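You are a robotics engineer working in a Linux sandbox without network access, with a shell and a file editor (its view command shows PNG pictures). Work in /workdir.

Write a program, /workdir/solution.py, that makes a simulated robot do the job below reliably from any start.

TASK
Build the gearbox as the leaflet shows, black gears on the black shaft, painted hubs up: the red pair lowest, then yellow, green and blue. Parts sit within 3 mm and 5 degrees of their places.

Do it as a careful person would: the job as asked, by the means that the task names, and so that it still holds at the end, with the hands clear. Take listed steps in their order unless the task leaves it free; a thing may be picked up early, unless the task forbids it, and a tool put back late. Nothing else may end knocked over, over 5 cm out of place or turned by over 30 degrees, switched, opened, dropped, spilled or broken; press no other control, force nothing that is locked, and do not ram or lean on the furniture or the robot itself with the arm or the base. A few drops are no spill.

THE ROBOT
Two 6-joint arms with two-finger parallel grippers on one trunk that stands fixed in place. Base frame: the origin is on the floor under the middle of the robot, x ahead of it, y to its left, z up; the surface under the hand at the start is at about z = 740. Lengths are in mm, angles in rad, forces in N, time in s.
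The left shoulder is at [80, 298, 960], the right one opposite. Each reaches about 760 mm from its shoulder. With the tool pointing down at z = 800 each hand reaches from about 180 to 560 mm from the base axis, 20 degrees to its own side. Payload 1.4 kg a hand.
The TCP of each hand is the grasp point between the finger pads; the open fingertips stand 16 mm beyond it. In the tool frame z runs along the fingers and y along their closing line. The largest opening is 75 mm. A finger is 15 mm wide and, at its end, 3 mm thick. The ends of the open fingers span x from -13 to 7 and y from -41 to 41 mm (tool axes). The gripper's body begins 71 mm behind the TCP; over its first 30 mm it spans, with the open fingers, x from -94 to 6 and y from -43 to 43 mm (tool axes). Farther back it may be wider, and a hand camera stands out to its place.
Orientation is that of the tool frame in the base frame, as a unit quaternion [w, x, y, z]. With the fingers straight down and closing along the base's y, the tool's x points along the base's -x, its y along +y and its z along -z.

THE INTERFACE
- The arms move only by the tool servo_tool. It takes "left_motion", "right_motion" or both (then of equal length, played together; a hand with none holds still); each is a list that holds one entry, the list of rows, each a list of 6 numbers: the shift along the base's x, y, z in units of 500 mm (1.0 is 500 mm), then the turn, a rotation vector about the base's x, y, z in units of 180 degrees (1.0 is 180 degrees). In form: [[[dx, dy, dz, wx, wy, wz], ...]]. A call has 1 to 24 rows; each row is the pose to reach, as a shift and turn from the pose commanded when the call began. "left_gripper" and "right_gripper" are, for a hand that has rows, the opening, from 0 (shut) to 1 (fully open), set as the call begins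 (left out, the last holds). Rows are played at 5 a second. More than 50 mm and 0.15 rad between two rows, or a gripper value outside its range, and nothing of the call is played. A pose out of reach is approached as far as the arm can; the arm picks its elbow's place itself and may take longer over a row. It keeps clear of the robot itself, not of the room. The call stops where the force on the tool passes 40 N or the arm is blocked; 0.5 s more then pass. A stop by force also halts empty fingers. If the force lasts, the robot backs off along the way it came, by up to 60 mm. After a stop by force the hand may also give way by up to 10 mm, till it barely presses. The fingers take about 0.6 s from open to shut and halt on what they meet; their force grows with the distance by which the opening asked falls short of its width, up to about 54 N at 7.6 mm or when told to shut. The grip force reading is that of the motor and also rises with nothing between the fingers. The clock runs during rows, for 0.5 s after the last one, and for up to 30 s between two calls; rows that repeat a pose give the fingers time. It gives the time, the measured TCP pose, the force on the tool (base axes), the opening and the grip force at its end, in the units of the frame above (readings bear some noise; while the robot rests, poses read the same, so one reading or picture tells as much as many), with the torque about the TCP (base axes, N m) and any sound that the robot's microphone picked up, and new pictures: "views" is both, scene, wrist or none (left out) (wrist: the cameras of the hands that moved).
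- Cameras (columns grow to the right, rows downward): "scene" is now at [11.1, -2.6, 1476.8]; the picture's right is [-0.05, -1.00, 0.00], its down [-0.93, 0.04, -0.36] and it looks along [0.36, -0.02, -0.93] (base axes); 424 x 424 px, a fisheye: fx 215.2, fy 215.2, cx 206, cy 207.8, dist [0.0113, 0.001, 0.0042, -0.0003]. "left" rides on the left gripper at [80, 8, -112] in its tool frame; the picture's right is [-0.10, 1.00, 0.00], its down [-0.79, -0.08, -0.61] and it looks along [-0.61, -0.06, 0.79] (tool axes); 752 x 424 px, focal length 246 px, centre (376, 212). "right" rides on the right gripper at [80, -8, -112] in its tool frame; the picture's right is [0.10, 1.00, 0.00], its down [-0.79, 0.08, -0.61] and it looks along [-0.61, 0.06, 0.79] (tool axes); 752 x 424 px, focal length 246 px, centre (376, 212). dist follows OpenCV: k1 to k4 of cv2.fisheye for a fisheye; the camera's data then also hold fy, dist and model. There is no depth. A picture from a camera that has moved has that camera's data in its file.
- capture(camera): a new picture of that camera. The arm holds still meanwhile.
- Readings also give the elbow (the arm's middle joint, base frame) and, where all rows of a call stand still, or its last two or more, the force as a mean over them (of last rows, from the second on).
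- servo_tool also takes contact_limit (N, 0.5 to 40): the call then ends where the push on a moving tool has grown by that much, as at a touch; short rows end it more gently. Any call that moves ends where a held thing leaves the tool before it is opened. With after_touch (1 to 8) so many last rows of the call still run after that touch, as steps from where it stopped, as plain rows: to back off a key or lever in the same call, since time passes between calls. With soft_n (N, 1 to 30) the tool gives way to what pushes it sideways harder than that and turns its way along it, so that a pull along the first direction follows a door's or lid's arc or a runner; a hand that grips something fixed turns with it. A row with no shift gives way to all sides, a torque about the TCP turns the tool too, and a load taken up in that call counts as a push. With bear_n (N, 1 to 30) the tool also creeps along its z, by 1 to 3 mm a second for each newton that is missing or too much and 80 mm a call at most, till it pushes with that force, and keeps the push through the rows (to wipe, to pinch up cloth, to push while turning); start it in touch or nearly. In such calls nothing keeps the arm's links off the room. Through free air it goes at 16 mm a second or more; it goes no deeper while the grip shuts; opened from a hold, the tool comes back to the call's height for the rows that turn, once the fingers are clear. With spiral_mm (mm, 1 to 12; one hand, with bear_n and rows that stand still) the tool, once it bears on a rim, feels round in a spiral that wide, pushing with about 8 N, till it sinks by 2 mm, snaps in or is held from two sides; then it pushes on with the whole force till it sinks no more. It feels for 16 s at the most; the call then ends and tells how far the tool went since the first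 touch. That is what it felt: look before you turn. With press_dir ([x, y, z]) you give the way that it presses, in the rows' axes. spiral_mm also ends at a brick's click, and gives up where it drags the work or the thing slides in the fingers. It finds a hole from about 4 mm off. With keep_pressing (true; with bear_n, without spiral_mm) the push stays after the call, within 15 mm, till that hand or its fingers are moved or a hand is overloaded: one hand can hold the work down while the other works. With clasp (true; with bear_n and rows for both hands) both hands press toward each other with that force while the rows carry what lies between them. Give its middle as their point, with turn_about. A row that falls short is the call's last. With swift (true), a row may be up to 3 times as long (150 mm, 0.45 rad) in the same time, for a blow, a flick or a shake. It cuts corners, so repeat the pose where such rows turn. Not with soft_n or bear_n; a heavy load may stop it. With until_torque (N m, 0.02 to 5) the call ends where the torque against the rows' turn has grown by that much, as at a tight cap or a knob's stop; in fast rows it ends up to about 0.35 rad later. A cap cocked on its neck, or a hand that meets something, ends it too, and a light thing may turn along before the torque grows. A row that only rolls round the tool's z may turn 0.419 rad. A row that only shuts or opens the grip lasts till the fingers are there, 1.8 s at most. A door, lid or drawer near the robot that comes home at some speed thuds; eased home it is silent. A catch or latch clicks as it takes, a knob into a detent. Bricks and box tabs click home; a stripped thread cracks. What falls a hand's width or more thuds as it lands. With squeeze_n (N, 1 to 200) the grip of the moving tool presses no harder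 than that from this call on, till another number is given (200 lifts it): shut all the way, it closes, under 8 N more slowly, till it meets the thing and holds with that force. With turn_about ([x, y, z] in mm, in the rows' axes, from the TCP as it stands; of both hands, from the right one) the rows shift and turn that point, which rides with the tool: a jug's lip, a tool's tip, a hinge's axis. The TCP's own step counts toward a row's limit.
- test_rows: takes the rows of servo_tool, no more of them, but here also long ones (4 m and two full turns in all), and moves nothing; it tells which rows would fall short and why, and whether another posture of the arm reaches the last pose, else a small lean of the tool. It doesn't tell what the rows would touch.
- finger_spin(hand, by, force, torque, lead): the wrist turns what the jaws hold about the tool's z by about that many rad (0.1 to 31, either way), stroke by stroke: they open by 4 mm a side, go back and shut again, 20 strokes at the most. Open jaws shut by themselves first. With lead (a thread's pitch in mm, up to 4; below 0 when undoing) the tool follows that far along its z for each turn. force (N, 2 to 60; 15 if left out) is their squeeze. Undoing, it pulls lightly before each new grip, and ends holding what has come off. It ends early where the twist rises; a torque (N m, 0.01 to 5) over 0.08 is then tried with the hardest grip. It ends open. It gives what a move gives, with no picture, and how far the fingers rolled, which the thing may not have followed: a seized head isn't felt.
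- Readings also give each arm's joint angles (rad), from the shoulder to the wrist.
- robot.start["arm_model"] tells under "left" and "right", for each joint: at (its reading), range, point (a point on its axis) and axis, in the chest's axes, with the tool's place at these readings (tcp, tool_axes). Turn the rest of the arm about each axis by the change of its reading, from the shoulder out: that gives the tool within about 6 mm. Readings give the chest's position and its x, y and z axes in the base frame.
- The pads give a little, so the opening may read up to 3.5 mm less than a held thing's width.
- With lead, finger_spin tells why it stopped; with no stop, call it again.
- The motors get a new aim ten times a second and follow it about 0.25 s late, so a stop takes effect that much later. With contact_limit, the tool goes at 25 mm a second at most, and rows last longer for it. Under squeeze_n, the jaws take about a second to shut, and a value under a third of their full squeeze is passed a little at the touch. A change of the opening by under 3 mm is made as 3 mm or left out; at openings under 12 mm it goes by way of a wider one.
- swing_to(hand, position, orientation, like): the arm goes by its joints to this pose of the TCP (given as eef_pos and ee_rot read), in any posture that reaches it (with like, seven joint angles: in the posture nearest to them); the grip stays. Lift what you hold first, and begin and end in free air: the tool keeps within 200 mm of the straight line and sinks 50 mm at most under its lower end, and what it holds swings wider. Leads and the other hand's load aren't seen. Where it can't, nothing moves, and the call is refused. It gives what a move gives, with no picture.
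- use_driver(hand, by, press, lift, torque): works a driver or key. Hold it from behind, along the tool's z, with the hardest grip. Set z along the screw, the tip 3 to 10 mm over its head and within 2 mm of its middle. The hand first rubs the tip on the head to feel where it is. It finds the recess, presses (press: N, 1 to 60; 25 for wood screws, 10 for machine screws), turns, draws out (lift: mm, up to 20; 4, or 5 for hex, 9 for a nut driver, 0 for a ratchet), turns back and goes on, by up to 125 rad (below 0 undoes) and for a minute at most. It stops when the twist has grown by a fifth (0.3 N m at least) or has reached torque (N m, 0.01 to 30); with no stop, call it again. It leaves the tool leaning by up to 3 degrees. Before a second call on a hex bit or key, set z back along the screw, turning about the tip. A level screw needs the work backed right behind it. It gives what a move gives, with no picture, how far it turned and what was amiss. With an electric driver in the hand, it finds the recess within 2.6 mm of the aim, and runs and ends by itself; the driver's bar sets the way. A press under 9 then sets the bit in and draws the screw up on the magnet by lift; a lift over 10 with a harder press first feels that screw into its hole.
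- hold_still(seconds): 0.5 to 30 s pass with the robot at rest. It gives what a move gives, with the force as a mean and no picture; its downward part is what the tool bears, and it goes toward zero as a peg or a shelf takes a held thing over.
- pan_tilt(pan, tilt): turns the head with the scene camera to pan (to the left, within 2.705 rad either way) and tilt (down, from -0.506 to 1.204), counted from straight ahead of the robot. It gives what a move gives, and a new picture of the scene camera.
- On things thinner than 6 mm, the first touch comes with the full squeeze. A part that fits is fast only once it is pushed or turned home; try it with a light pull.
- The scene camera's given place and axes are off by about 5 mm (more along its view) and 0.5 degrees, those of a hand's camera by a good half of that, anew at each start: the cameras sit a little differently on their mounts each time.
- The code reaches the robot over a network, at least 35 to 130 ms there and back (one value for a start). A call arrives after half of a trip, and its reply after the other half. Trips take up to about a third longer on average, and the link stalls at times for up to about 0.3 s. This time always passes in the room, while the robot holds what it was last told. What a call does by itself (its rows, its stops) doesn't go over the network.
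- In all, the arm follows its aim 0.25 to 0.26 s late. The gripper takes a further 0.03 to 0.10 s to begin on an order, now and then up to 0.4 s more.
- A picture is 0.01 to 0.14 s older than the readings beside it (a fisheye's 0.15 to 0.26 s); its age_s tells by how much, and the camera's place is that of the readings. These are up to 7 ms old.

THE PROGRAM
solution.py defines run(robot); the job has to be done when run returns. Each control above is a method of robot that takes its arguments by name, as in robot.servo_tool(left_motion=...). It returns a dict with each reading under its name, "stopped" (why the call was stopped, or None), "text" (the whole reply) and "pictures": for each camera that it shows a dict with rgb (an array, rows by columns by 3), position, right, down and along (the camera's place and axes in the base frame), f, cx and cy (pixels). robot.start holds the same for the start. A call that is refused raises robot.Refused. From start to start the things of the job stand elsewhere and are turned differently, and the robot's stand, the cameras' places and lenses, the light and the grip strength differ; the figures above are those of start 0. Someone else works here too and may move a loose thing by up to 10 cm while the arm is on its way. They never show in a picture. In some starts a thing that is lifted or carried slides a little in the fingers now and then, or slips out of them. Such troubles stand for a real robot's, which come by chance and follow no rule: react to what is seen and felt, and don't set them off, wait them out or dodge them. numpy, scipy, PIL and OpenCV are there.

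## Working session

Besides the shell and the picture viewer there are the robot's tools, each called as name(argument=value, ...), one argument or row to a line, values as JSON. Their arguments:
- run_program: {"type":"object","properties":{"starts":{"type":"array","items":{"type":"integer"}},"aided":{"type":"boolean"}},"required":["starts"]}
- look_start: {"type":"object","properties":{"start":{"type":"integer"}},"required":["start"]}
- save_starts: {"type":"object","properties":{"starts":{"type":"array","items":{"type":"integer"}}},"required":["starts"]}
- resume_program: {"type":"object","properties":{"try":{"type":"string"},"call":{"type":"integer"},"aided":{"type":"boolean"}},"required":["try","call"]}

Start 0 reads:
clock: 0.0
left_eef_pos: [291.9, 266.4, 978.8]
left_ee_rot: [0.003, 0.003, 1.0, -0.004]
left_force: [-0.5, -0.1, 0.6]
left_moment: [0.03, 0.02, 0.03]
left_gripper_width: 75.0
left_finger_force: 0.1
left_joint angles: [0.117, 0.016, 0.0, 1.815, 1.306, 1.562, 0.11]
left_elbow: [84.0, 297.0, 1224.0]
right_eef_pos: [296.2, -399.8, 977.5]
right_ee_rot: [-0.005, 0.004, 1.0, -0.002]
right_force: [-0.1, -0.4, 0.2]
right_moment: [-0.02, 0.01, -0.01]
right_gripper_width: 75.0
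right_finger_force: 0.1
right_joint angles: [-0.339, 0.105, 0.0, 1.726, 1.319, 1.578, -0.33]
right_elbow: [104.9, -316.1, 1222.9]
chest position: [-0.1, -0.1, 960.1]
chest axes: [[1.0, -0.0004, 0.0], [0.0004, 1.0, 0.0], [0.0, 0.0, 1.0]]
head pan, tilt: [-0.045, 1.201]
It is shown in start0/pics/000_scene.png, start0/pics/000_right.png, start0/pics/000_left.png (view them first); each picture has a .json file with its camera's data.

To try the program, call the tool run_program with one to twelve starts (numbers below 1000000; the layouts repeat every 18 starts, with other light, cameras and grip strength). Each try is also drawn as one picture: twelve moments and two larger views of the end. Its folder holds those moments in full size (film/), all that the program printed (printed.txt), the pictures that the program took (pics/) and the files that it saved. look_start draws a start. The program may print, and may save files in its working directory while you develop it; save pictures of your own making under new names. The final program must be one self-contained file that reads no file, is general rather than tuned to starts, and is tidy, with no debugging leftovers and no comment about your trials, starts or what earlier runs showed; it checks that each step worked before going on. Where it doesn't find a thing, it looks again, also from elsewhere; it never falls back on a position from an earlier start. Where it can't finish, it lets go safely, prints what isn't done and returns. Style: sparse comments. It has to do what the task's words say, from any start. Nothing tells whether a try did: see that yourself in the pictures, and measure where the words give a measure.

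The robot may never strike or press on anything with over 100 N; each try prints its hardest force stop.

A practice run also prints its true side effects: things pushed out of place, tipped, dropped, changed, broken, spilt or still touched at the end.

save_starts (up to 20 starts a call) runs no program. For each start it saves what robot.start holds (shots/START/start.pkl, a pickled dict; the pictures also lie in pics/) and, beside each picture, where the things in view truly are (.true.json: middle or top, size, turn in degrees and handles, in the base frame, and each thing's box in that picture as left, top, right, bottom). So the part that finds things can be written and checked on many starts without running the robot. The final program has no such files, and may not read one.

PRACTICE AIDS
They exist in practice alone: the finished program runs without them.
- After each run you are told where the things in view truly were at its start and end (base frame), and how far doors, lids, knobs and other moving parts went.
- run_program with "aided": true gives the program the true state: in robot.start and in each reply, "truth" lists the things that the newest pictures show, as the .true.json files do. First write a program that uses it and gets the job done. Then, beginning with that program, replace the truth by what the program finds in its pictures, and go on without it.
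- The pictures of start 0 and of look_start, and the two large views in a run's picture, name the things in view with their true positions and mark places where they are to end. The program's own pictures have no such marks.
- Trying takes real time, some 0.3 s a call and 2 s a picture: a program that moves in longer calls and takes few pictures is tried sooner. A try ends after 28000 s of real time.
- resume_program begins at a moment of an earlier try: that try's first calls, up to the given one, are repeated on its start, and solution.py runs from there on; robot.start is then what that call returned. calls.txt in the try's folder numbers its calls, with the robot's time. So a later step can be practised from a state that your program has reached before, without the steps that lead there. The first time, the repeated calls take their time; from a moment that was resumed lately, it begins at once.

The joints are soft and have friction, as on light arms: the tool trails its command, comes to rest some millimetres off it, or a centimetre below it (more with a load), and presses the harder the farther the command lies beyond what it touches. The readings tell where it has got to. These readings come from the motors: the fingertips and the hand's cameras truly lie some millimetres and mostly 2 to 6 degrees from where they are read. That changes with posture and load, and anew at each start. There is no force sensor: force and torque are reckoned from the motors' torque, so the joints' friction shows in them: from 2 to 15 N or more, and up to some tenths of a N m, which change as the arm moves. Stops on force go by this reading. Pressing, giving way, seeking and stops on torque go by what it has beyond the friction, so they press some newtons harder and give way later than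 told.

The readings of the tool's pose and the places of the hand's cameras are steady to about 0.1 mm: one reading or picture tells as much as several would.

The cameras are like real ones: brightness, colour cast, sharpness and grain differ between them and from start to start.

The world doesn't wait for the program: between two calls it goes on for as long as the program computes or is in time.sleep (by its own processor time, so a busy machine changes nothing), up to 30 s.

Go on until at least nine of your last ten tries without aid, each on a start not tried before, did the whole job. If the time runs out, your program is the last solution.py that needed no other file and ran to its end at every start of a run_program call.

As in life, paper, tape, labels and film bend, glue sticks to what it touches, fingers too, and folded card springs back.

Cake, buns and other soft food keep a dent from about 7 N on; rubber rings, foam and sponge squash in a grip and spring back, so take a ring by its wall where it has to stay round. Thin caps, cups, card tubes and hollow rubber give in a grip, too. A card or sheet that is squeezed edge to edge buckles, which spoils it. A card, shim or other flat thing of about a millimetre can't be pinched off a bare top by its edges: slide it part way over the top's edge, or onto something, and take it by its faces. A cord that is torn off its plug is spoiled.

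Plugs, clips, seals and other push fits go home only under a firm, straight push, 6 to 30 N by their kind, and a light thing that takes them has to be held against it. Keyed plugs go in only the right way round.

```bash
cd /workdir; ls -laR . | head -50; cat start0/pics/*.json; nproc; free -g; python3 -c "import cv2, scipy, numpy; print(cv2.__version__, scipy.__version__, numpy.__version__)"
```

```text
.:
total 16
drwxr-xr-x  4 agent agent 4096 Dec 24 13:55 .
drwxr-xr-x 22 root  root  4096 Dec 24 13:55 ..
drwxr-xr-x  2 agent agent 4096 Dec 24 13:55 pics
drwxr-xr-x  3 agent agent 4096 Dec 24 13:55 start0

./pics:
total 8
drwxr-xr-x 2 agent agent 4096 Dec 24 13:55 .
drwxr-xr-x 4 agent agent 4096 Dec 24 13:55 ..

./start0:
total 12
drwxr-xr-x 3 agent agent 4096 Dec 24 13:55 .
drwxr-xr-x 4 agent agent 4096 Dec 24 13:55 ..
drwxr-xr-x 2 agent agent 4096 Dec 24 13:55 pics

./start0/pics:
total 1132
drwxr-xr-x 2 agent agent   4096 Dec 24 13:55 .
drwxr-xr-x 3 agent agent   4096 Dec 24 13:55 ..
-rw-r--r-- 1 agent agent    196 Jan  1  1970 000_left.json
-rw-r--r-- 1 agent agent 439502 Jan  1  1970 000_left.png
-rw-r--r-- 1 agent agent    197 Jan  1  1970 000_right.json
-rw-r--r-- 1 agent agent 402806 Jan  1  1970 000_right.png
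-rw-r--r-- 1 agent agent    267 Jan  1  1970 000_scene.json
-rw-r--r-- 1 agent agent 288952 Jan  1  1970 000_scene.png
{"position": [211.8, 275.4, 1090.0], "right": [0.1047, 0.9945, -0.0092], "down": [0.7817, -0.0766, 0.619], "along": [0.6148, -0.072, -0.7853], "f": 246.3, "cx": 376.0, "cy": 212.0, "age_s": 0.022}{"position": [217.1, -406.0, 1089.8], "right": [-0.0892, 0.996, -0.0042], "down": [0.7934, 0.0736, 0.6042], "along": [0.6022, 0.0507, -0.7968], "f": 246.3, "cx": 376.0, "cy": 212.0, "age_s": 0.042}{"position": [11.1, -2.6, 1476.8], "right": [-0.0464, -0.9989, 0.0], "down": [-0.931, 0.0433, -0.3624], "along": [0.362, -0.0168, -0.932], "f": 215.2, "cx": 206.0, "cy": 207.8, "fy": 215.2, "dist": [0.0113, 0.001, 0.0042, -0.0003], "model": "fisheye", "age_s": 0.164}2
               total        used        free      shared  buff/cache   available
Mem:               3           0           3           0           0           3
Swap:              0           0           0
4.12.0 1.16.1 2.3.5
```

View /workdir/start0/pics/000_scene.png

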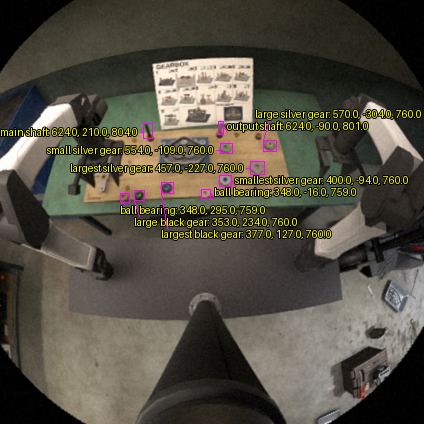

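View /workdir/start0/pics/000_right.png

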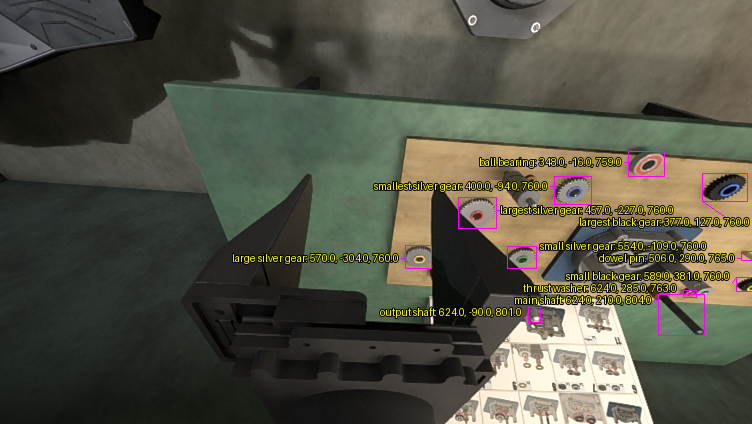

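View /workdir/start0/pics/000_left.png

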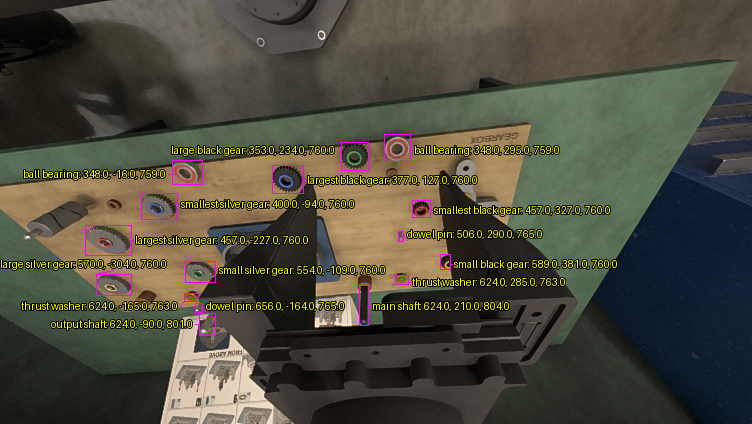

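save_starts(
  starts=[0,1,2,3,4,5,6,7,8,9,10,11,12,13,14,15,16,17],
)

```text
shots/0: start.pkl, pics/000_scene.true.json, pics/000_right.true.json, pics/000_left.true.json
shots/1: start.pkl, pics/000_scene.true.json, pics/000_right.true.json, pics/000_left.true.json
shots/2: start.pkl, pics/000_scene.true.json, pics/000_right.true.json, pics/000_left.true.json
shots/3: start.pkl, pics/000_scene.true.json, pics/000_right.true.json, pics/000_left.true.json
shots/4: start.pkl, pics/000_scene.true.json, pics/000_right.true.json, pics/000_left.true.json
shots/5: start.pkl, pics/000_scene.true.json, pics/000_right.true.json, pics/000_left.true.json
shots/6: start.pkl, pics/000_scene.true.json, pics/000_right.true.json, pics/000_left.true.json
shots/7: start.pkl, pics/000_scene.true.json, pics/000_right.true.json, pics/000_left.true.json
shots/8: start.pkl, pics/000_scene.true.json, pics/000_right.true.json, pics/000_left.true.json
shots/9: start.pkl, pics/000_scene.true.json, pics/000_right.true.json, pics/000_left.true.json
shots/10: start.pkl, pics/000_scene.true.json, pics/000_right.true.json, pics/000_left.true.json
shots/11: start.pkl, pics/000_scene.true.json, pics/000_right.true.json, pics/000_left.true.json
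shots/12: start.pkl, pics/000_scene.true.json, pics/000_right.true.json, pics/000_left.true.json
shots/13: start.pkl, pics/000_scene.true.json, pics/000_right.true.json, pics/000_left.true.json
shots/14: start.pkl, pics/000_scene.true.json, pics/000_right.true.json, pics/000_left.true.json
shots/15: start.pkl, pics/000_scene.true.json, pics/000_right.true.json, pics/000_left.true.json
shots/16: start.pkl, pics/000_scene.true.json, pics/000_right.true.json, pics/000_left.true.json
shots/17: start.pkl, pics/000_scene.true.json, pics/000_right.true.json, pics/000_left.true.json
```

look_start(
  start=1,
)

```text
clock: 0.0
left_eef_pos: [314.4, 112.2, 979.4]
left_ee_rot: [0.001, 0.004, 1.0, -0.004]
left_force: [-1.0, 0.2, 0.2]
left_moment: [-0.01, 0.01, 0.01]
left_gripper_width: 75.1
left_finger_force: 0.0
left_joint angles: [0.559, 0.305, 0.0, 1.475, 1.356, 1.564, 0.552]
left_elbow: [144.0, 247.0, 1211.9]
right_eef_pos: [247.9, -471.8, 977.9]
right_ee_rot: [-0.006, 0.004, 1.0, -0.001]
right_force: [0.0, -0.4, -0.8]
right_moment: [0.0, -0.02, -0.02]
right_gripper_width: 75.1
right_finger_force: 0.0
right_joint angles: [-0.634, 0.072, 0.0, 1.763, 1.318, 1.58, -0.625]
right_elbow: [90.9, -323.1, 1223.1]
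chest position: [0.1, 0.0, 959.9]
chest axes: [[1.0, -0.0004, 0.0], [0.0004, 1.0, 0.0], [0.0, 0.0, 1.0]]
head pan, tilt: [-0.438, 1.201]
pictures: runs/002_start1/pics/000_scene.png, runs/002_start1/pics/000_right.png, runs/002_start1/pics/000_left.png
```

```bash
cd /workdir; ls -R shots/0; for f in shots/0/pics/*.true.json; do echo $f; cat $f; echo; done; python3 -c "
import pickle
d=pickle.load(open('shots/0/start.pkl','rb'))
for k,v in d.items():
    if k=='pictures':
        for c,p in v.items(): print(c,{a:(b if a!='rgb' else b.shape) for a,b in p.items()})
    else: print(k,repr(v))
"
```

```text
shots/0:
pics
start.pkl

shots/0/pics:
000_left.json
000_left.png
000_left.true.json
000_right.json
000_right.png
000_right.true.json
000_scene.json
000_scene.png
000_scene.true.json
shots/0/pics/000_left.true.json
{"time_s": 0.0, "things": [{"name": "ball bearing", "centre": [348.0, 295.0, 759.0], "size": [35.0, 35.0, 11.0], "yaw": 147.0, "tilt": 0, "foot_top_z": [754.0, 765.0], "box": [384, 134, 410, 161]}, {"name": "main shaft", "centre": [624.0, 210.0, 804.0], "size": [15.0, 15.0, 100.0], "yaw": -90.0, "tilt": 0, "foot_top_z": [754.0, 854.0], "box": [359, 285, 368, 325]}, {"name": "thrust washer", "centre": [624.0, 285.0, 763.0], "size": [26.0, 26.0, 2.0], "yaw": -90.0, "tilt": 0, "foot_top_z": [762.0, 764.0], "box": [395, 275, 408, 284]}, {"name": "dowel pin", "centre": [506.0, 290.0, 765.0], "size": [8.0, 8.0, 22.0], "yaw": 117.0, "tilt": 0, "foot_top_z": [754.0, 776.0], "box": [398, 231, 403, 241]}, {"name": "ball bearing", "centre": [348.0, -16.0, 759.0], "size": [35.0, 35.0, 11.0], "yaw": -30.0, "tilt": 0, "foot_top_z": [754.0, 765.0], "box": [172, 160, 202, 184]}, {"name": "output shaft", "centre": [624.0, -90.0, 801.0], "size": [15.0, 15.0, 94.0], "yaw": -90.0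, "tilt": 0, "foot_top_z": [754.0, 848.0], "box": [199, 313, 215, 335]}, {"name": "thrust washer", "centre": [624.0, -165.0, 763.0], "size": [26.0, 26.0, 2.0], "yaw": -90.0, "tilt": 0, "foot_top_z": [762.0, 764.0], "box": [184, 293, 198, 301]}, {"name": "dowel pin", "centre": [656.0, -164.0, 765.0], "size": [8.0, 8.0, 22.0], "yaw": -122.0, "tilt": 0, "foot_top_z": [754.0, 776.0], "box": [195, 303, 202, 312]}, {"name": "smallest black gear", "centre": [457.0, 327.0, 760.0], "size": [25.0, 25.0, 13.0], "yaw": -16.0, "tilt": 0, "foot_top_z": [754.0, 767.0], "box": [412, 200, 430, 217]}, {"name": "largest silver gear", "centre": [457.0, -227.0, 760.0], "size": [58.0, 58.0, 13.0], "yaw": 23.0, "tilt": 0, "foot_top_z": [754.0, 767.0], "box": [85, 225, 131, 255]}, {"name": "small black gear", "centre": [589.0, 381.0, 760.0], "size": [31.0, 31.0, 13.0], "yaw": 66.0, "tilt": 0, "foot_top_z": [754.0, 767.0], "box": [440, 254, 450, 269]}, {"name": "large silver gear", "centre": [570.0, -304.0, 760.0], "size": [52.0, 52.0, 13.0], "yaw": 147.0, "tilt": 0, "foot_top_z": [754.0, 767.0], "box": [96, 274, 131, 295]}, {"name": "large black gear", "centre": [353.0, 234.0, 760.0], "size": [35.0, 35.0, 13.0], "yaw": -56.0, "tilt": 0, "foot_top_z": [754.0, 767.0], "box": [341, 142, 368, 170]}, {"name": "small silver gear", "centre": [554.0, -109.0, 760.0], "size": [47.0, 47.0, 13.0], "yaw": -110.0, "tilt": 0, "foot_top_z": [754.0, 767.0], "box": [185, 261, 215, 282]}, {"name": "largest black gear", "centre": [377.0, 127.0, 760.0], "size": [40.0, 40.0, 13.0], "yaw": -127.0, "tilt": 0, "foot_top_z": [754.0, 767.0], "box": [272, 165, 303, 193]}, {"name": "smallest silver gear", "centre": [400.0, -94.0, 760.0], "size": [43.0, 43.0, 13.0], "yaw": -107.0, "tilt": 0, "foot_top_z": [754.0, 767.0], "box":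 [141, 193, 177, 219]}]}
shots/0/pics/000_right.true.json
{"time_s": 0.0, "things": [{"name": "ball bearing", "centre": [348.0, 295.0, 759.0], "size": [35.0, 35.0, 11.0], "yaw": 147.0, "tilt": 0, "foot_top_z": [754.0, 765.0]}, {"name": "main shaft", "centre": [624.0, 210.0, 804.0], "size": [15.0, 15.0, 100.0], "yaw": -90.0, "tilt": 0, "foot_top_z": [754.0, 854.0], "box": [658, 294, 704, 335]}, {"name": "thrust washer", "centre": [624.0, 285.0, 763.0], "size": [26.0, 26.0, 2.0], "yaw": -90.0, "tilt": 0, "foot_top_z": [762.0, 764.0], "box": [683, 290, 696, 297]}, {"name": "dowel pin", "centre": [506.0, 290.0, 765.0], "size": [8.0, 8.0, 22.0], "yaw": 117.0, "tilt": 0, "foot_top_z": [754.0, 776.0], "box": [741, 251, 752, 260]}, {"name": "ball bearing", "centre": [348.0, -16.0, 759.0], "size": [35.0, 35.0, 11.0], "yaw": -30.0, "tilt": 0, "foot_top_z": [754.0, 765.0], "box": [628, 151, 664, 176]}, {"name": "output shaft", "centre": [624.0, -90.0, 801.0], "size": [15.0, 15.0, 94.0], "yaw": -90.0, "tilt": 0, "foot_top_z": [754.0, 848.0], "box": [528, 307, 540, 322]}, {"name": "thrust washer", "centre": [624.0, -165.0, 763.0], "size": [26.0, 26.0, 2.0], "yaw": -90.0, "tilt": 0, "foot_top_z": [762.0, 764.0]}, {"name": "dowel pin", "centre": [656.0, -164.0, 765.0], "size": [8.0, 8.0, 22.0], "yaw": -122.0, "tilt": 0, "foot_top_z": [754.0, 776.0]}, {"name": "smallest black gear", "centre": [457.0, 327.0, 760.0], "size": [25.0, 25.0, 13.0], "yaw": -16.0, "tilt": 0, "foot_top_z": [754.0, 767.0]}, {"name": "largest silver gear", "centre": [457.0, -227.0, 760.0], "size": [58.0, 58.0, 13.0], "yaw": 23.0, "tilt": 0, "foot_top_z": [754.0, 767.0], "box": [458, 197, 496, 228]}, {"name": "small black gear", "centre": [589.0, 381.0, 760.0], "size": [31.0, 31.0, 13.0], "yaw": 66.0, "tilt": 0, "foot_top_z":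 [754.0, 767.0], "box": [736, 277, 752, 291]}, {"name": "large silver gear", "centre": [570.0, -304.0, 760.0], "size": [52.0, 52.0, 13.0], "yaw": 147.0, "tilt": 0, "foot_top_z": [754.0, 767.0], "box": [405, 245, 431, 268]}, {"name": "large black gear", "centre": [353.0, 234.0, 760.0], "size": [35.0, 35.0, 13.0], "yaw": -56.0, "tilt": 0, "foot_top_z": [754.0, 767.0]}, {"name": "small silver gear", "centre": [554.0, -109.0, 760.0], "size": [47.0, 47.0, 13.0], "yaw": -110.0, "tilt": 0, "foot_top_z": [754.0, 767.0], "box": [507, 246, 536, 268]}, {"name": "largest black gear", "centre": [377.0, 127.0, 760.0], "size": [40.0, 40.0, 13.0], "yaw": -127.0, "tilt": 0, "foot_top_z": [754.0, 767.0], "box": [702, 173, 747, 201]}, {"name": "smallest silver gear", "centre": [400.0, -94.0, 760.0], "size": [43.0, 43.0, 13.0], "yaw": -107.0, "tilt": 0, "foot_top_z": [754.0, 767.0], "box": [554, 176, 591, 204]}]}
shots/0/pics/000_scene.true.json
{"time_s": 0.0, "things": [{"name": "ball bearing", "centre": [348.0, 295.0, 759.0], "size": [35.0, 35.0, 11.0], "yaw": 147.0, "tilt": 0, "foot_top_z": [754.0, 765.0], "box": [120, 193, 129, 202]}, {"name": "main shaft", "centre": [624.0, 210.0, 804.0], "size": [15.0, 15.0, 100.0], "yaw": -90.0, "tilt": 0, "foot_top_z": [754.0, 854.0], "box": [143, 123, 152, 138]}, {"name": "thrust washer", "centre": [624.0, 285.0, 763.0], "size": [26.0, 26.0, 2.0], "yaw": -90.0, "tilt": 0, "foot_top_z": [762.0, 764.0]}, {"name": "dowel pin", "centre": [506.0, 290.0, 765.0], "size": [8.0, 8.0, 22.0], "yaw": 117.0, "tilt": 0, "foot_top_z": [754.0, 776.0]}, {"name": "ball bearing", "centre": [348.0, -16.0, 759.0], "size": [35.0, 35.0, 11.0], "yaw": -30.0, "tilt": 0, "foot_top_z": [754.0, 765.0], "box": [201, 189, 210, 199]}, {"name": "output shaft", "centre": [624.0,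 -90.0, 801.0], "size": [15.0, 15.0, 94.0], "yaw": -90.0, "tilt": 0, "foot_top_z": [754.0, 848.0], "box": [218, 121, 223, 134]}, {"name": "thrust washer", "centre": [624.0, -165.0, 763.0], "size": [26.0, 26.0, 2.0], "yaw": -90.0, "tilt": 0, "foot_top_z": [762.0, 764.0]}, {"name": "dowel pin", "centre": [656.0, -164.0, 765.0], "size": [8.0, 8.0, 22.0], "yaw": -122.0, "tilt": 0, "foot_top_z": [754.0, 776.0]}, {"name": "smallest black gear", "centre": [457.0, 327.0, 760.0], "size": [25.0, 25.0, 13.0], "yaw": -16.0, "tilt": 0, "foot_top_z": [754.0, 767.0]}, {"name": "largest silver gear", "centre": [457.0, -227.0, 760.0], "size": [58.0, 58.0, 13.0], "yaw": 23.0, "tilt": 0, "foot_top_z": [754.0, 767.0], "box": [250, 161, 264, 174]}, {"name": "small black gear", "centre": [589.0, 381.0, 760.0], "size": [31.0, 31.0, 13.0], "yaw": 66.0, "tilt": 0, "foot_top_z": [754.0, 767.0]}, {"name": "large silver gear", "centre": [570.0, -304.0, 760.0], "size": [52.0, 52.0, 13.0], "yaw": 147.0, "tilt": 0, "foot_top_z": [754.0, 767.0], "box": [263, 140, 276, 151]}, {"name": "large black gear", "centre": [353.0, 234.0, 760.0], "size": [35.0, 35.0, 13.0], "yaw": -56.0, "tilt": 0, "foot_top_z": [754.0, 767.0], "box": [134, 190, 144, 200]}, {"name": "small silver gear", "centre": [554.0, -109.0, 760.0], "size": [47.0, 47.0, 13.0], "yaw": -110.0, "tilt": 0, "foot_top_z": [754.0, 767.0], "box": [220, 143, 232, 153]}, {"name": "largest black gear", "centre": [377.0, 127.0, 760.0], "size": [40.0, 40.0, 13.0], "yaw": -127.0, "tilt": 0, "foot_top_z": [754.0, 767.0], "box": [161, 182, 173, 193]}, {"name": "smallest silver gear", "centre": [400.0, -94.0, 760.0], "size": [43.0, 43.0, 13.0], "yaw": -107.0, "tilt": 0, "foot_top_z": [754.0, 767.0], "box": [219, 175, 231, 186]}]}
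stopped None
text 'clock: 0.0\nleft_eef_pos: [291.9, 266.4, 978.8]\nleft_ee_rot: [0.003, 0.003, 1.0, -0.004]\nleft_force: [-0.5, -0.1, 0.6]\nleft_moment: [0.03, 0.02, 0.03]\nleft_gripper_width: 75.0\nleft_finger_force: 0.1\nleft_joint angles: [0.117, 0.016, 0.0, 1.815, 1.306, 1.562, 0.11]\nleft_elbow: [84.0, 297.0, 1224.0]\nright_eef_pos: [296.2, -399.8, 977.5]\nright_ee_rot: [-0.005, 0.004, 1.0, -0.002]\nright_force: [-0.1, -0.4, 0.2]\nright_moment: [-0.02, 0.01, -0.01]\nright_gripper_width: 75.0\nright_finger_force: 0.1\nright_joint angles: [-0.339, 0.105, 0.0, 1.726, 1.319, 1.578, -0.33]\nright_elbow: [104.9, -316.1, 1222.9]\nchest position: [-0.1, -0.1, 960.1]\nchest axes: [[1.0, -0.0004, 0.0], [0.0004, 1.0, 0.0], [0.0, 0.0, 1.0]]\nhead pan, tilt: [-0.045, 1.201]'
clock 0.0
left_eef_pos [291.9, 266.4, 978.8]
left_ee_rot [0.003, 0.003, 1.0, -0.004]
left_force [-0.5, -0.1, 0.6]
left_moment [0.03, 0.02, 0.03]
left_gripper_width 75.0
left_finger_force 0.1
left_joint angles [0.117, 0.016, 0.0, 1.815, 1.306, 1.562, 0.11]
left_elbow [84.0, 297.0, 1224.0]
right_eef_pos [296.2, -399.8, 977.5]
right_ee_rot [-0.005, 0.004, 1.0, -0.002]
right_force [-0.1, -0.4, 0.2]
right_moment [-0.02, 0.01, -0.01]
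right_gripper_width 75.0
right_finger_force 0.1
right_joint angles [-0.339, 0.105, 0.0, 1.726, 1.319, 1.578, -0.33]
right_elbow [104.9, -316.1, 1222.9]
chest position [-0.1, -0.1, 960.1]
chest axes [[1.0, -0.0004, 0.0], [0.0004, 1.0, 0.0], [0.0, 0.0, 1.0]]
head pan, tilt [-0.045, 1.201]
scene {'position': array([  11.1,   -2.6, 1476.8]), 'right': array([-0.0464, -0.9989,  0.    ]), 'down': array([-0.931 ,  0.0433, -0.3624]), 'along': array([ 0.362 , -0.0168, -0.932 ]), 'f': 215.2, 'cx': 206.0, 'cy': 207.8, 'fy': 215.2, 'dist': array([ 0.0113,  0.001 ,  0.0042, -0.0003]), 'model': 'fisheye', 'age_s': 0.164, 'rgb': (424, 424, 3)}
right {'position': array([ 217.1, -406. , 1089.8]), 'right': array([-0.0892,  0.996 , -0.0042]), 'down': array([0.7934, 0.0736, 0.6042]), 'along': array([ 0.6022,  0.0507, -0.7968]), 'f': 246.3, 'cx': 376.0, 'cy': 212.0, 'age_s': 0.042, 'rgb': (424, 752, 3)}
left {'position': array([ 211.8,  275.4, 1090. ]), 'right': array([ 0.1047,  0.9945, -0.0092]), 'down': array([ 0.7817, -0.0766,  0.619 ]), 'along': array([ 0.6148, -0.072 , -0.7853]), 'f': 246.3, 'cx': 376.0, 'cy': 212.0, 'age_s': 0.022, 'rgb': (424, 752, 3)}
arm_model {'left': {'at': [0.11711, 0.01501, 0.0, 1.81427, 1.30516, 1.56294, 0.10961], 'range': [[-2.58309, 3.01942], [-1.53589, 2.05949], [0.0, 0.0], [0.03491, 3.05433], [-1.53589, 1.53589], [0.03491, 3.10669], [-2.05949, 2.05949]], 'point': [[60.0, 300.0, -40.9], [79.9, 297.6, 0.0], [79.9, 297.6, 0.0], [83.8, 297.2, 264.0], [334.3, 267.7, 259.3], [374.0, 263.1, 185.6], [335.0, 267.4, 150.0]], 'axis': [[0.0, 0.0, -1.0], [0.1168, 0.9932, 0.0], [0.0, 0.0, 0.0], [0.1168, 0.9932, 0.0], [0.1168, 0.9932, 0.0], [0.9931, -0.1168, 0.0071], [-0.0061, 0.0087, 0.9999]], 'slides': [False, False, False, False, False, False, False], 'tcp': [291.8, 266.6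, 18.8], 'tool_axes': [[-1.0, 0.0074, -0.0062], [0.0075, 0.9999, -0.0086], [0.0061, -0.0087, -0.9999]]}, 'right': {'at': [-0.33842, 0.10507, 0.0, 1.72665, 1.31912, 1.57813, -0.33039], 'range': [[-2.58309, 3.01942], [-1.53589, 2.05949], [0.0, 0.0], [0.03491, 3.05433], [-1.53589, 1.53589], [0.03491, 3.10669], [-2.05949, 2.05949]], 'point': [[60.0, -300.0, -40.9], [78.9, -306.6, 0.0], [78.9, -306.6, 0.0], [105.0, -315.8, 262.5], [342.9, -399.6, 257.3], [379.5, -412.5, 182.9], [341.8, -399.5, 148.0]], 'axis': [[0.0, 0.0, 1.0], [0.3321, 0.9433, 0.0], [0.0, 0.0, 0.0], [0.3321, 0.9433, 0.0], [0.3321, 0.9433, 0.0], [-0.9432, 0.3321, 0.0092], [-0.0111, -0.0039, -0.9999]], 'slides': [False, False, False, False, False, False, False], 'tcp': [296.4, -399.6, 17.5], 'tool_axes': [[-0.9999, 0.0082, 0.0111], [0.0081, 1.0, -0.004], [-0.0111, -0.0039, -0.9999]]}}
```

View /workdir/runs/002_start1/pics/000_scene.png

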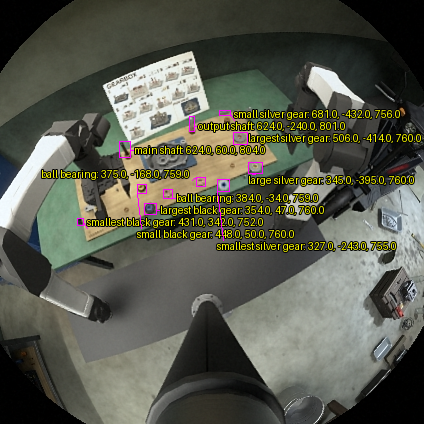

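```bash
cd /workdir; mkdir -p tmp; cat > tmp/tab.py <<'E'
import json,glob,pickle
for s in range(18):
    seen={}
    for f in glob.glob(f'shots/{s}/pics/*.true.json'):
        for t in json.load(open(f))['things']:
            seen[(t['name'],tuple(t['centre']))]=t
    d=pickle.load(open(f'shots/{s}/start.pkl','rb'))
    print('---',s,d['left_eef_pos'],d['right_eef_pos'],d['head pan, tilt'],d['chest position'])
    for k in sorted(seen):
        t=seen[k]; print('  ',k[0],t['centre'],t['size'],t['yaw'],t['tilt'],t['foot_top_z'],{a:b for a,b in t.items() if a not in('name','centre','size','yaw','tilt','foot_top_z','box')} or '')
E
python3 tmp/tab.py | head -150
python3 -c "
from PIL import Image
im=Image.open('shots/0/pics/000_scene.png').crop((80,50,320,220)).resize((1440,1020),Image.LANCZOS); im.save('tmp/a.png')
im=Image.open('shots/0/pics/000_right.png').rotate(180).resize((1504,848),Image.LANCZOS); im.save('tmp/b.png')
"
```

```text
--- 0 [291.9, 266.4, 978.8] [296.2, -399.8, 977.5] [-0.045, 1.201] [-0.1, -0.1, 960.1]
   ball bearing [348.0, -16.0, 759.0] [35.0, 35.0, 11.0] -30.0 0 [754.0, 765.0] 
   ball bearing [348.0, 295.0, 759.0] [35.0, 35.0, 11.0] 147.0 0 [754.0, 765.0] 
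   dowel pin [506.0, 290.0, 765.0] [8.0, 8.0, 22.0] 117.0 0 [754.0, 776.0] 
   dowel pin [656.0, -164.0, 765.0] [8.0, 8.0, 22.0] -122.0 0 [754.0, 776.0] 
   large black gear [353.0, 234.0, 760.0] [35.0, 35.0, 13.0] -56.0 0 [754.0, 767.0] 
   large silver gear [570.0, -304.0, 760.0] [52.0, 52.0, 13.0] 147.0 0 [754.0, 767.0] 
   largest black gear [377.0, 127.0, 760.0] [40.0, 40.0, 13.0] -127.0 0 [754.0, 767.0] 
   largest silver gear [457.0, -227.0, 760.0] [58.0, 58.0, 13.0] 23.0 0 [754.0, 767.0] 
   main shaft [624.0, 210.0, 804.0] [15.0, 15.0, 100.0] -90.0 0 [754.0, 854.0] 
   output shaft [624.0, -90.0, 801.0] [15.0, 15.0, 94.0] -90.0 0 [754.0, 848.0] 
   small black gear [589.0, 381.0, 760.0] [31.0, 31.0, 13.0] 66.0 0 [754.0, 767.0] 
   small silver gear [554.0, -109.0, 760.0] [47.0, 47.0, 13.0] -110.0 0 [754.0, 767.0] 
   smallest black gear [457.0, 327.0, 760.0] [25.0, 25.0, 13.0] -16.0 0 [754.0, 767.0] 
   smallest silver gear [400.0, -94.0, 760.0] [43.0, 43.0, 13.0] -107.0 0 [754.0, 767.0] 
   thrust washer [624.0, -165.0, 763.0] [26.0, 26.0, 2.0] -90.0 0 [762.0, 764.0] 
   thrust washer [624.0, 285.0, 763.0] [26.0, 26.0, 2.0] -90.0 0 [762.0, 764.0] 
--- 1 [314.4, 112.2, 979.4] [247.9, -471.8, 977.9] [-0.438, 1.201] [0.1, 0.0, 959.9]
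   ball bearing [375.0, -168.0, 759.0] [35.0, 35.0, 11.0] 155.0 0 [754.0, 765.0] 
   ball bearing [384.0, -34.0, 759.0] [35.0, 35.0, 11.0] -76.0 0 [754.0, 765.0] 
   dowel pin [325.0, -338.0, 751.0] [8.0, 8.0, 22.0] -61.0 0 [740.0, 762.0] 
   dowel pin [484.0, 145.0, 765.0] [8.0, 8.0, 22.0] -2.0 0 [754.0, 776.0] 
   large black gear [586.0, 281.0, 760.0] [35.0, 35.0, 13.0] -38.0 0 [754.0, 767.0] 
   large silver gear [345.0, -395.0, 760.0] [52.0, 52.0, 13.0] 36.0 0 [754.0, 767.0] 
   largest black gear [354.0, 47.0, 760.0] [40.0, 40.0, 13.0] -36.0 0 [754.0, 767.0] 
   largest silver gear [506.0, -414.0, 760.0] [58.0, 58.0, 13.0] 102.0 0 [754.0, 767.0] 
   main shaft [624.0, 60.0, 804.0] [15.0, 15.0, 100.0] -90.0 0 [754.0, 854.0] 
   output shaft [624.0, -240.0, 801.0] [15.0, 15.0, 94.0] -90.0 0 [754.0, 848.0] 
   small black gear [448.0, 50.0, 760.0] [31.0, 31.0, 13.0] 76.0 0 [754.0, 767.0] 
   small silver gear [681.0, -432.0, 756.0] [47.0, 47.0, 13.0] -70.0 25 [737.0, 774.0] 
   smallest black gear [431.0, 342.0, 752.0] [25.0, 25.0, 13.0] 178.0 90 [735.0, 769.0] 
   smallest silver gear [327.0, -243.0, 755.0] [43.0, 43.0, 13.0] 15.0 27 [738.0, 773.0] 
   thrust washer [624.0, -315.0, 763.0] [26.0, 26.0, 2.0] -90.0 0 [762.0, 764.0] 
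   thrust washer [624.0, 135.0, 763.0] [26.0, 26.0, 2.0] -90.0 0 [762.0, 764.0] 
--- 2 [294.3, 158.0, 978.8] [272.8, -441.8, 1017.4] [0.192, 0.693] [0.1, 0.2, 960.0]
   ball bearing [372.0, -113.0, 759.0] [35.0, 35.0, 11.0] -179.0 0 [754.0, 765.0] 
   ball bearing [411.0, 108.0, 759.0] [35.0, 35.0, 11.0] 87.0 0 [754.0, 765.0] 
   dowel pin [422.0, 68.0, 765.0] [8.0, 8.0, 22.0] 73.0 0 [754.0, 776.0] 
   dowel pin [577.0, -262.0, 765.0] [8.0, 8.0, 22.0] 51.0 0 [754.0, 776.0] 
   large black gear [638.0, 344.0, 760.0] [35.0, 35.0, 13.0] 171.0 0 [754.0, 767.0] 
   large silver gear [658.0, -303.0, 760.0] [52.0, 52.0, 13.0] 166.0 0 [754.0, 767.0] 
   largest black gear [450.0, 443.0, 755.0] [40.0, 40.0, 13.0] -118.0 27 [737.0, 773.0] 
   largest silver gear [357.0, -312.0, 760.0] [58.0, 58.0, 13.0] 166.0 0 [754.0, 767.0] 
   main shaft [624.0, 160.0, 804.0] [15.0, 15.0, 100.0] -90.0 0 [754.0, 854.0] 
   output shaft [624.0, -140.0, 801.0] [15.0, 15.0, 94.0] -90.0 0 [754.0, 848.0] 
   small black gear [424.0, 175.0, 760.0] [31.0, 31.0, 13.0] -111.0 0 [754.0, 767.0] 
   small silver gear [537.0, -378.0, 760.0] [47.0, 47.0, 13.0] -99.0 0 [754.0, 767.0] 
   smallest black gear [350.0, 216.0, 760.0] [25.0, 25.0, 13.0] 173.0 0 [754.0, 767.0] 
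   smallest silver gear [390.0, -34.0, 760.0] [43.0, 43.0, 13.0] -20.0 0 [754.0, 767.0] 
   thrust washer [624.0, -215.0, 763.0] [26.0, 26.0, 2.0] -90.0 0 [762.0, 764.0] 
   thrust washer [624.0, 235.0, 763.0] [26.0, 26.0, 2.0] -90.0 0 [762.0, 764.0] 
--- 3 [243.4, 481.5, 977.9] [274.8, -439.1, 977.4] [0.288, 0.969] [0.2, 0.1, 960.0]
   ball bearing [505.0, -291.0, 759.0] [35.0, 35.0, 11.0] 168.0 0 [754.0, 765.0] 
   ball bearing [515.0, 299.0, 759.0] [35.0, 35.0, 11.0] -179.0 0 [754.0, 765.0] 
   dowel pin [529.0, 250.0, 765.0] [8.0, 8.0, 22.0] -44.0 0 [754.0, 776.0] 
   end plate [459.0, 411.0, 770.0] [174.0, 82.0, 14.0] 0.0 0 [763.0, 777.0] 
   large black gear [347.0, 125.0, 760.0] [35.0, 35.0, 13.0] -72.0 0 [754.0, 767.0] 
   large silver gear [517.0, -144.0, 760.0] [52.0, 52.0, 13.0] 173.0 0 [754.0, 767.0] 
   largest black gear [406.0, 140.0, 760.0] [40.0, 40.0, 13.0] 91.0 0 [754.0, 767.0] 
   largest silver gear [391.0, -40.0, 760.0] [58.0, 58.0, 13.0] 51.0 0 [754.0, 767.0] 
   main shaft [624.0, 210.0, 804.0] [15.0, 15.0, 100.0] -90.0 0 [754.0, 854.0] 
   output shaft [624.0, -90.0, 801.0] [15.0, 15.0, 94.0] -90.0 0 [754.0, 848.0] 
   shift drum [391.0, -228.0, 799.0] [28.0, 28.0, 91.0] -23.0 0 [754.0, 845.0] 
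   small black gear [582.0, 229.0, 760.0] [31.0, 31.0, 13.0] 73.0 0 [754.0, 767.0] 
   small silver gear [326.0, -148.0, 755.0] [47.0, 47.0, 13.0] 171.0 25 [738.0, 773.0] 
   smallest black gear [306.0, 303.0, 746.0] [25.0, 25.0, 13.0] 93.0 180 [740.0, 753.0] 
   smallest silver gear [628.0, -229.0, 760.0] [43.0, 43.0, 13.0] 2.0 0 [754.0, 767.0] 
   thrust washer [624.0, 285.0, 763.0] [26.0, 26.0, 2.0] -90.0 0 [762.0, 764.0] 
--- 4 [230.5, 491.5, 977.7] [281.5, -424.5, 977.8] [-0.318, 0.833] [-0.1, -0.2, 959.8]
   ball bearing [382.0, -4.0, 755.0] [35.0, 35.0, 11.0] -179.0 40 [739.0, 770.0] 
   ball bearing [520.0, 231.0, 759.0] [35.0, 35.0, 11.0] -176.0 0 [754.0, 765.0] 
   dowel pin [407.0, 211.0, 765.0] [8.0, 8.0, 22.0] -169.0 0 [754.0, 776.0] 
   dowel pin [454.0, 19.0, 765.0] [8.0, 8.0, 22.0] 35.0 0 [754.0, 776.0] 
   end plate [509.0, 361.0, 770.0] [174.0, 82.0, 14.0] 0.0 0 [763.0, 777.0] 
   large black gear [544.0, 167.0, 760.0] [35.0, 35.0, 13.0] 47.0 0 [754.0, 767.0] 
   large silver gear [384.0, -242.0, 759.0] [52.0, 52.0, 13.0] -26.0 32 [735.0, 782.0] 
   largest black gear [410.0, 96.0, 760.0] [40.0, 40.0, 13.0] -117.0 0 [754.0, 767.0] 
   largest silver gear [524.0, -339.0, 760.0] [58.0, 58.0, 13.0] -42.0 0 [754.0, 767.0] 
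   main shaft [674.0, 160.0, 804.0] [15.0, 15.0, 100.0] -90.0 0 [754.0, 854.0] 
   output shaft [674.0, -140.0, 801.0] [15.0, 15.0, 94.0] -90.0 0 [754.0, 848.0] 
   shift drum [460.0, -188.0, 799.0] [28.0, 28.0, 91.0] 44.0 0 [754.0, 845.0] 
   small black gear [709.0, 372.0, 760.0] [31.0, 31.0, 13.0] 76.0 0 [754.0, 767.0] 
   small silver gear [624.0, -296.0, 760.0] [47.0, 47.0, 13.0] 60.0 0 [754.0, 767.0] 
   smallest black gear [437.0, 278.0, 760.0] [25.0, 25.0, 13.0] 83.0 0 [754.0, 767.0] 
   smallest silver gear [734.0, -351.0, 754.0] [43.0, 43.0, 13.0] 105.0 24 [738.0, 771.0] 
--- 5 [273.9, 442.6, 977.2] [300.7, -145.5, 979.0] [0.407, 1.201] [0.1, 0.0, 960.0]
   ball bearing [463.0, 134.0, 759.0] [35.0, 35.0, 11.0] 35.0 0 [754.0, 765.0] 
   ball bearing [516.0, -388.0, 759.0] [35.0, 35.0, 11.0] 55.0 0 [754.0, 765.0] 
   dowel pin [390.0, 232.0, 765.0] [8.0, 8.0, 22.0] -126.0 0 [754.0, 776.0] 
   dowel pin [641.0, -55.0, 765.0] [8.0, 8.0, 22.0] 174.0 0 [754.0, 776.0] 
   end plate [459.0, 311.0, 770.0] [174.0, 82.0, 14.0] 0.0 0 [763.0, 777.0] 
   gearbox board [504.0, -40.0, 758.0] [840.0, 330.0, 36.0] -90.0 0 [740.0, 776.0] 
   large black gear [534.0, 128.0, 760.0] [35.0, 35.0, 13.0] -102.0 0 [754.0, 767.0] 
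   large silver gear [370.0, -357.0, 760.0] [52.0, 52.0, 13.0] -147.0 0 [754.0, 767.0] 
   largest black gear [343.0, 100.0, 760.0] [40.0, 40.0, 13.0] -42.0 0 [754.0, 767.0] 
   largest silver gear [342.0, -196.0, 760.0] [58.0, 58.0, 13.0] 18.0 0 [754.0, 767.0] 
   main shaft [624.0, 110.0, 804.0] [15.0, 15.0, 100.0] -90.0 0 [754.0, 854.0] 
   output shaft [624.0, -190.0, 801.0] [15.0, 15.0, 94.0] -90.0 0 [754.0, 848.0] 
   shift drum [526.0, -262.0, 799.0] [28.0, 28.0, 91.0] -74.0 0 [754.0, 845.0] 
   small black gear [331.0, 22.0, 755.0] [31.0, 31.0, 13.0] -35.0 45 [736.0, 774.0] 
   small silver gear [644.0, -422.0, 760.0] [47.0, 47.0, 13.0] -93.0 0 [754.0, 767.0] 
   smallest silver gear [334.0, -73.0, 758.0] [43.0, 43.0, 13.0] 153.0 39 [736.0, 781.0] 
--- 6 [342.2, 199.9, 979.0] [287.3, -418.0, 977.7] [0.421, 1.201] [0.0, -0.0, 959.9]
   ball bearing [482.0, -284.0, 759.0] [35.0, 35.0, 11.0] 64.0 0 [754.0, 765.0] 
   ball bearing [540.0, 303.0, 759.0] [35.0, 35.0, 11.0] -39.0 0 [754.0, 765.0] 
   dowel pin [420.0, 187.0, 765.0] [8.0, 8.0, 22.0] -110.0 0 [754.0, 776.0] 
   large black gear [553.0, 216.0, 760.0] [35.0, 35.0, 13.0] -5.0 0 [754.0, 767.0] 
   large silver gear [384.0, 19.0, 760.0] [52.0, 52.0, 13.0] 68.0 0 [754.0, 767.0] 
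   largest black gear [332.0, 261.0, 757.0] [40.0, 40.0, 13.0] -115.0 36 [735.0, 778.0] 
   largest silver gear [412.0, -110.0, 760.0] [58.0, 58.0, 13.0] -25.0 0 [754.0, 767.0] 
   main shaft [624.0, 210.0, 804.0] [15.0, 15.0, 100.0] -90.0 0 [754.0, 854.0] 
   output shaft [624.0, -90.0, 801.0] [15.0, 15.0, 94.0] -90.0 0 [754.0, 848.0] 
   shift drum [489.0, -107.0, 799.0] [28.0, 28.0, 91.0] -171.0 0 [754.0, 845.0] 
   small black gear [343.0, 185.0, 760.0] [31.0, 31.0, 13.0] -110.0 0 [754.0, 767.0] 
   small silver gear [594.0, -330.0, 760.0] [47.0, 47.0, 13.0] -69.0 0 [754.0, 767.0] 
   smallest black gear [589.0, 458.0, 760.0] [25.0, 25.0, 13.0] -124.0 0 [754.0, 767.0] 
   smallest silver gear [330.0, -218.0, 756.0] [43.0, 43.0, 13.0] -151.0 31 [736.0, 777.0] 
   thrust washer [624.0, -165.0, 763.0] [26.0, 26.0, 2.0] -90.0 0 [762.0, 764.0] 
   thrust washer [624.0, 285.0, 763.0] [26.0, 26.0, 2.0] -90.0 0 [762.0, 764.0] 
--- 7 [286.7, 174.7, 1014.7] [268.4, -446.8, 977.9] [0.354, 1.201] [0.1, -0.1, 960.2]
   ball bearing [451.0, 159.0, 759.0] [35.0, 35.0, 11.0] -22.0 0 [754.0, 765.0] 
   ball bearing [463.0, -261.0, 759.0] [35.0, 35.0, 11.0] -93.0 0 [754.0, 765.0] 
   dowel pin [360.0, 244.0, 765.0] [8.0, 8.0, 22.0] 156.0 0 [754.0, 776.0] 
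   dowel pin [425.0, -95.0, 765.0] [8.0, 8.0, 22.0] -162.0 0 [754.0, 776.0] 
   large black gear [569.0, 221.0, 760.0] [35.0, 35.0, 13.0] 52.0 0 [754.0, 767.0] 
   large silver gear [346.0, -280.0, 760.0] [52.0, 52.0, 13.0] 69.0 0 [754.0, 767.0] 
   largest black gear [386.0, 46.0, 760.0] [40.0, 40.0, 13.0] 61.0 0 [754.0, 767.0] 
   largest silver gear [447.0, -339.0, 760.0] [58.0, 58.0, 13.0] -81.0 0 [754.0, 767.0] 
   main shaft [624.0, 110.0, 804.0] [15.0, 15.0, 100.0] -90.0 0 [754.0, 854.0] 
   output shaft [624.0, -190.0, 801.0] [15.0, 15.0, 94.0] -90.0 0 [754.0, 848.0] 
   shift drum [576.0, -197.0, 799.0] [28.0, 28.0, 91.0] -151.0 0 [754.0, 845.0] 
   small black gear [576.0, 117.0, 760.0] [31.0, 31.0, 13.0] 64.0 0 [754.0, 767.0] 
   small silver gear [556.0, -389.0, 760.0] [47.0, 47.0, 13.0] -113.0 0 [754.0, 767.0] 
   smallest black gear [585.0, 312.0, 760.0] [25.0, 25.0, 13.0] -62.0 0 [754.0, 767.0] 
   smallest silver gear [424.0, -185.0, 760.0] [43.0, 43.0, 13.0] 119.0 0 [754.0, 767.0] 
   thrust washer [624.0, 185.0, 763.0] [26.0, 26.0, 2.0] -90.0 0 [762.0, 764.0] 
--- 8 [292.7, 161.3, 1018.4] [277.9, -434.5, 976.4] [-0.257, 1.201] [-0.1, 0.0, 960.1]
   ball bearing [340.0, 139.0, 759.0] [35.0, 35.0, 11.0] -176.0 0 [754.0, 765.0] 
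   ball bearing [410.0, -119.0, 759.0] [35.0, 35.0, 11.0] 154.0 0 [754.0, 765.0] 
   dowel pin [479.0, -94.0, 765.0] [8.0, 8.0, 22.0] -132.0 0 [754.0, 776.0] 
   dowel pin [491.0, 344.0, 765.0] [8.0, 8.0, 22.0] 63.0 0 [754.0, 776.0] 
   large black gear [652.0, 418.0, 760.0] [35.0, 35.0, 13.0] 66.0 0 [754.0, 767.0] 
   large silver gear [543.0, -152.0, 760.0] [52.0, 52.0, 13.0] 123.0 0 [754.0, 767.0] 
   largest black gear [476.0, 276.0, 760.0] [40.0, 40.0, 13.0] 17.0 0 [754.0, 767.0] 
   largest silver gear [443.0, -267.0, 760.0] [58.0, 58.0, 13.0] -28.0 0 [754.0, 767.0] 
   main shaft [624.0, 210.0, 804.0] [15.0, 15.0, 100.0] -90.0 0 [754.0, 854.0] 
   output shaft [624.0, -90.0, 801.0] [15.0, 15.0, 94.0] -90.0 0 [754.0, 848.0] 
   shift drum [573.0, -294.0, 799.0] [28.0, 28.0, 91.0] 147.0 0 [754.0, 845.0] 
   small black gear [500.0, 213.0, 760.0] [31.0, 31.0, 13.0] 93.0 0 [754.0, 767.0] 
   small silver gear [352.0, -197.0, 760.0] [47.0, 47.0, 13.0] -92.0 0 [754.0, 767.0] Traceback (most recent call last):
  File "/workdir/tmp/tab.py", line 10, in <module>
    t=seen[k]; print('  ',k[0],t['centre'],t['size'],t['yaw'],t['tilt'],t['foot_top_z'],{a:b for a,b in t.items() if a not in('name','centre','size','yaw','tilt','foot_top_z','box')} or '')
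               ~~~~~^^^^^^^^^^^^^^^^^^^^^^^^^^^^^^^^^^^^^^^^^^^^^^^^^^^^^^^^^^^^^^^^^^^^^^^^^^^^^^^^^^^^^^^^^^^^^^^^^^^^^^^^^^^^^^^^^^^^^^^^^^^^^^^^^^^^^^^^^^^^^^^^^^^^^^^^^^^^^^^^^^^^^^^^^
BrokenPipeError: [Errno 32] Broken pipe
```

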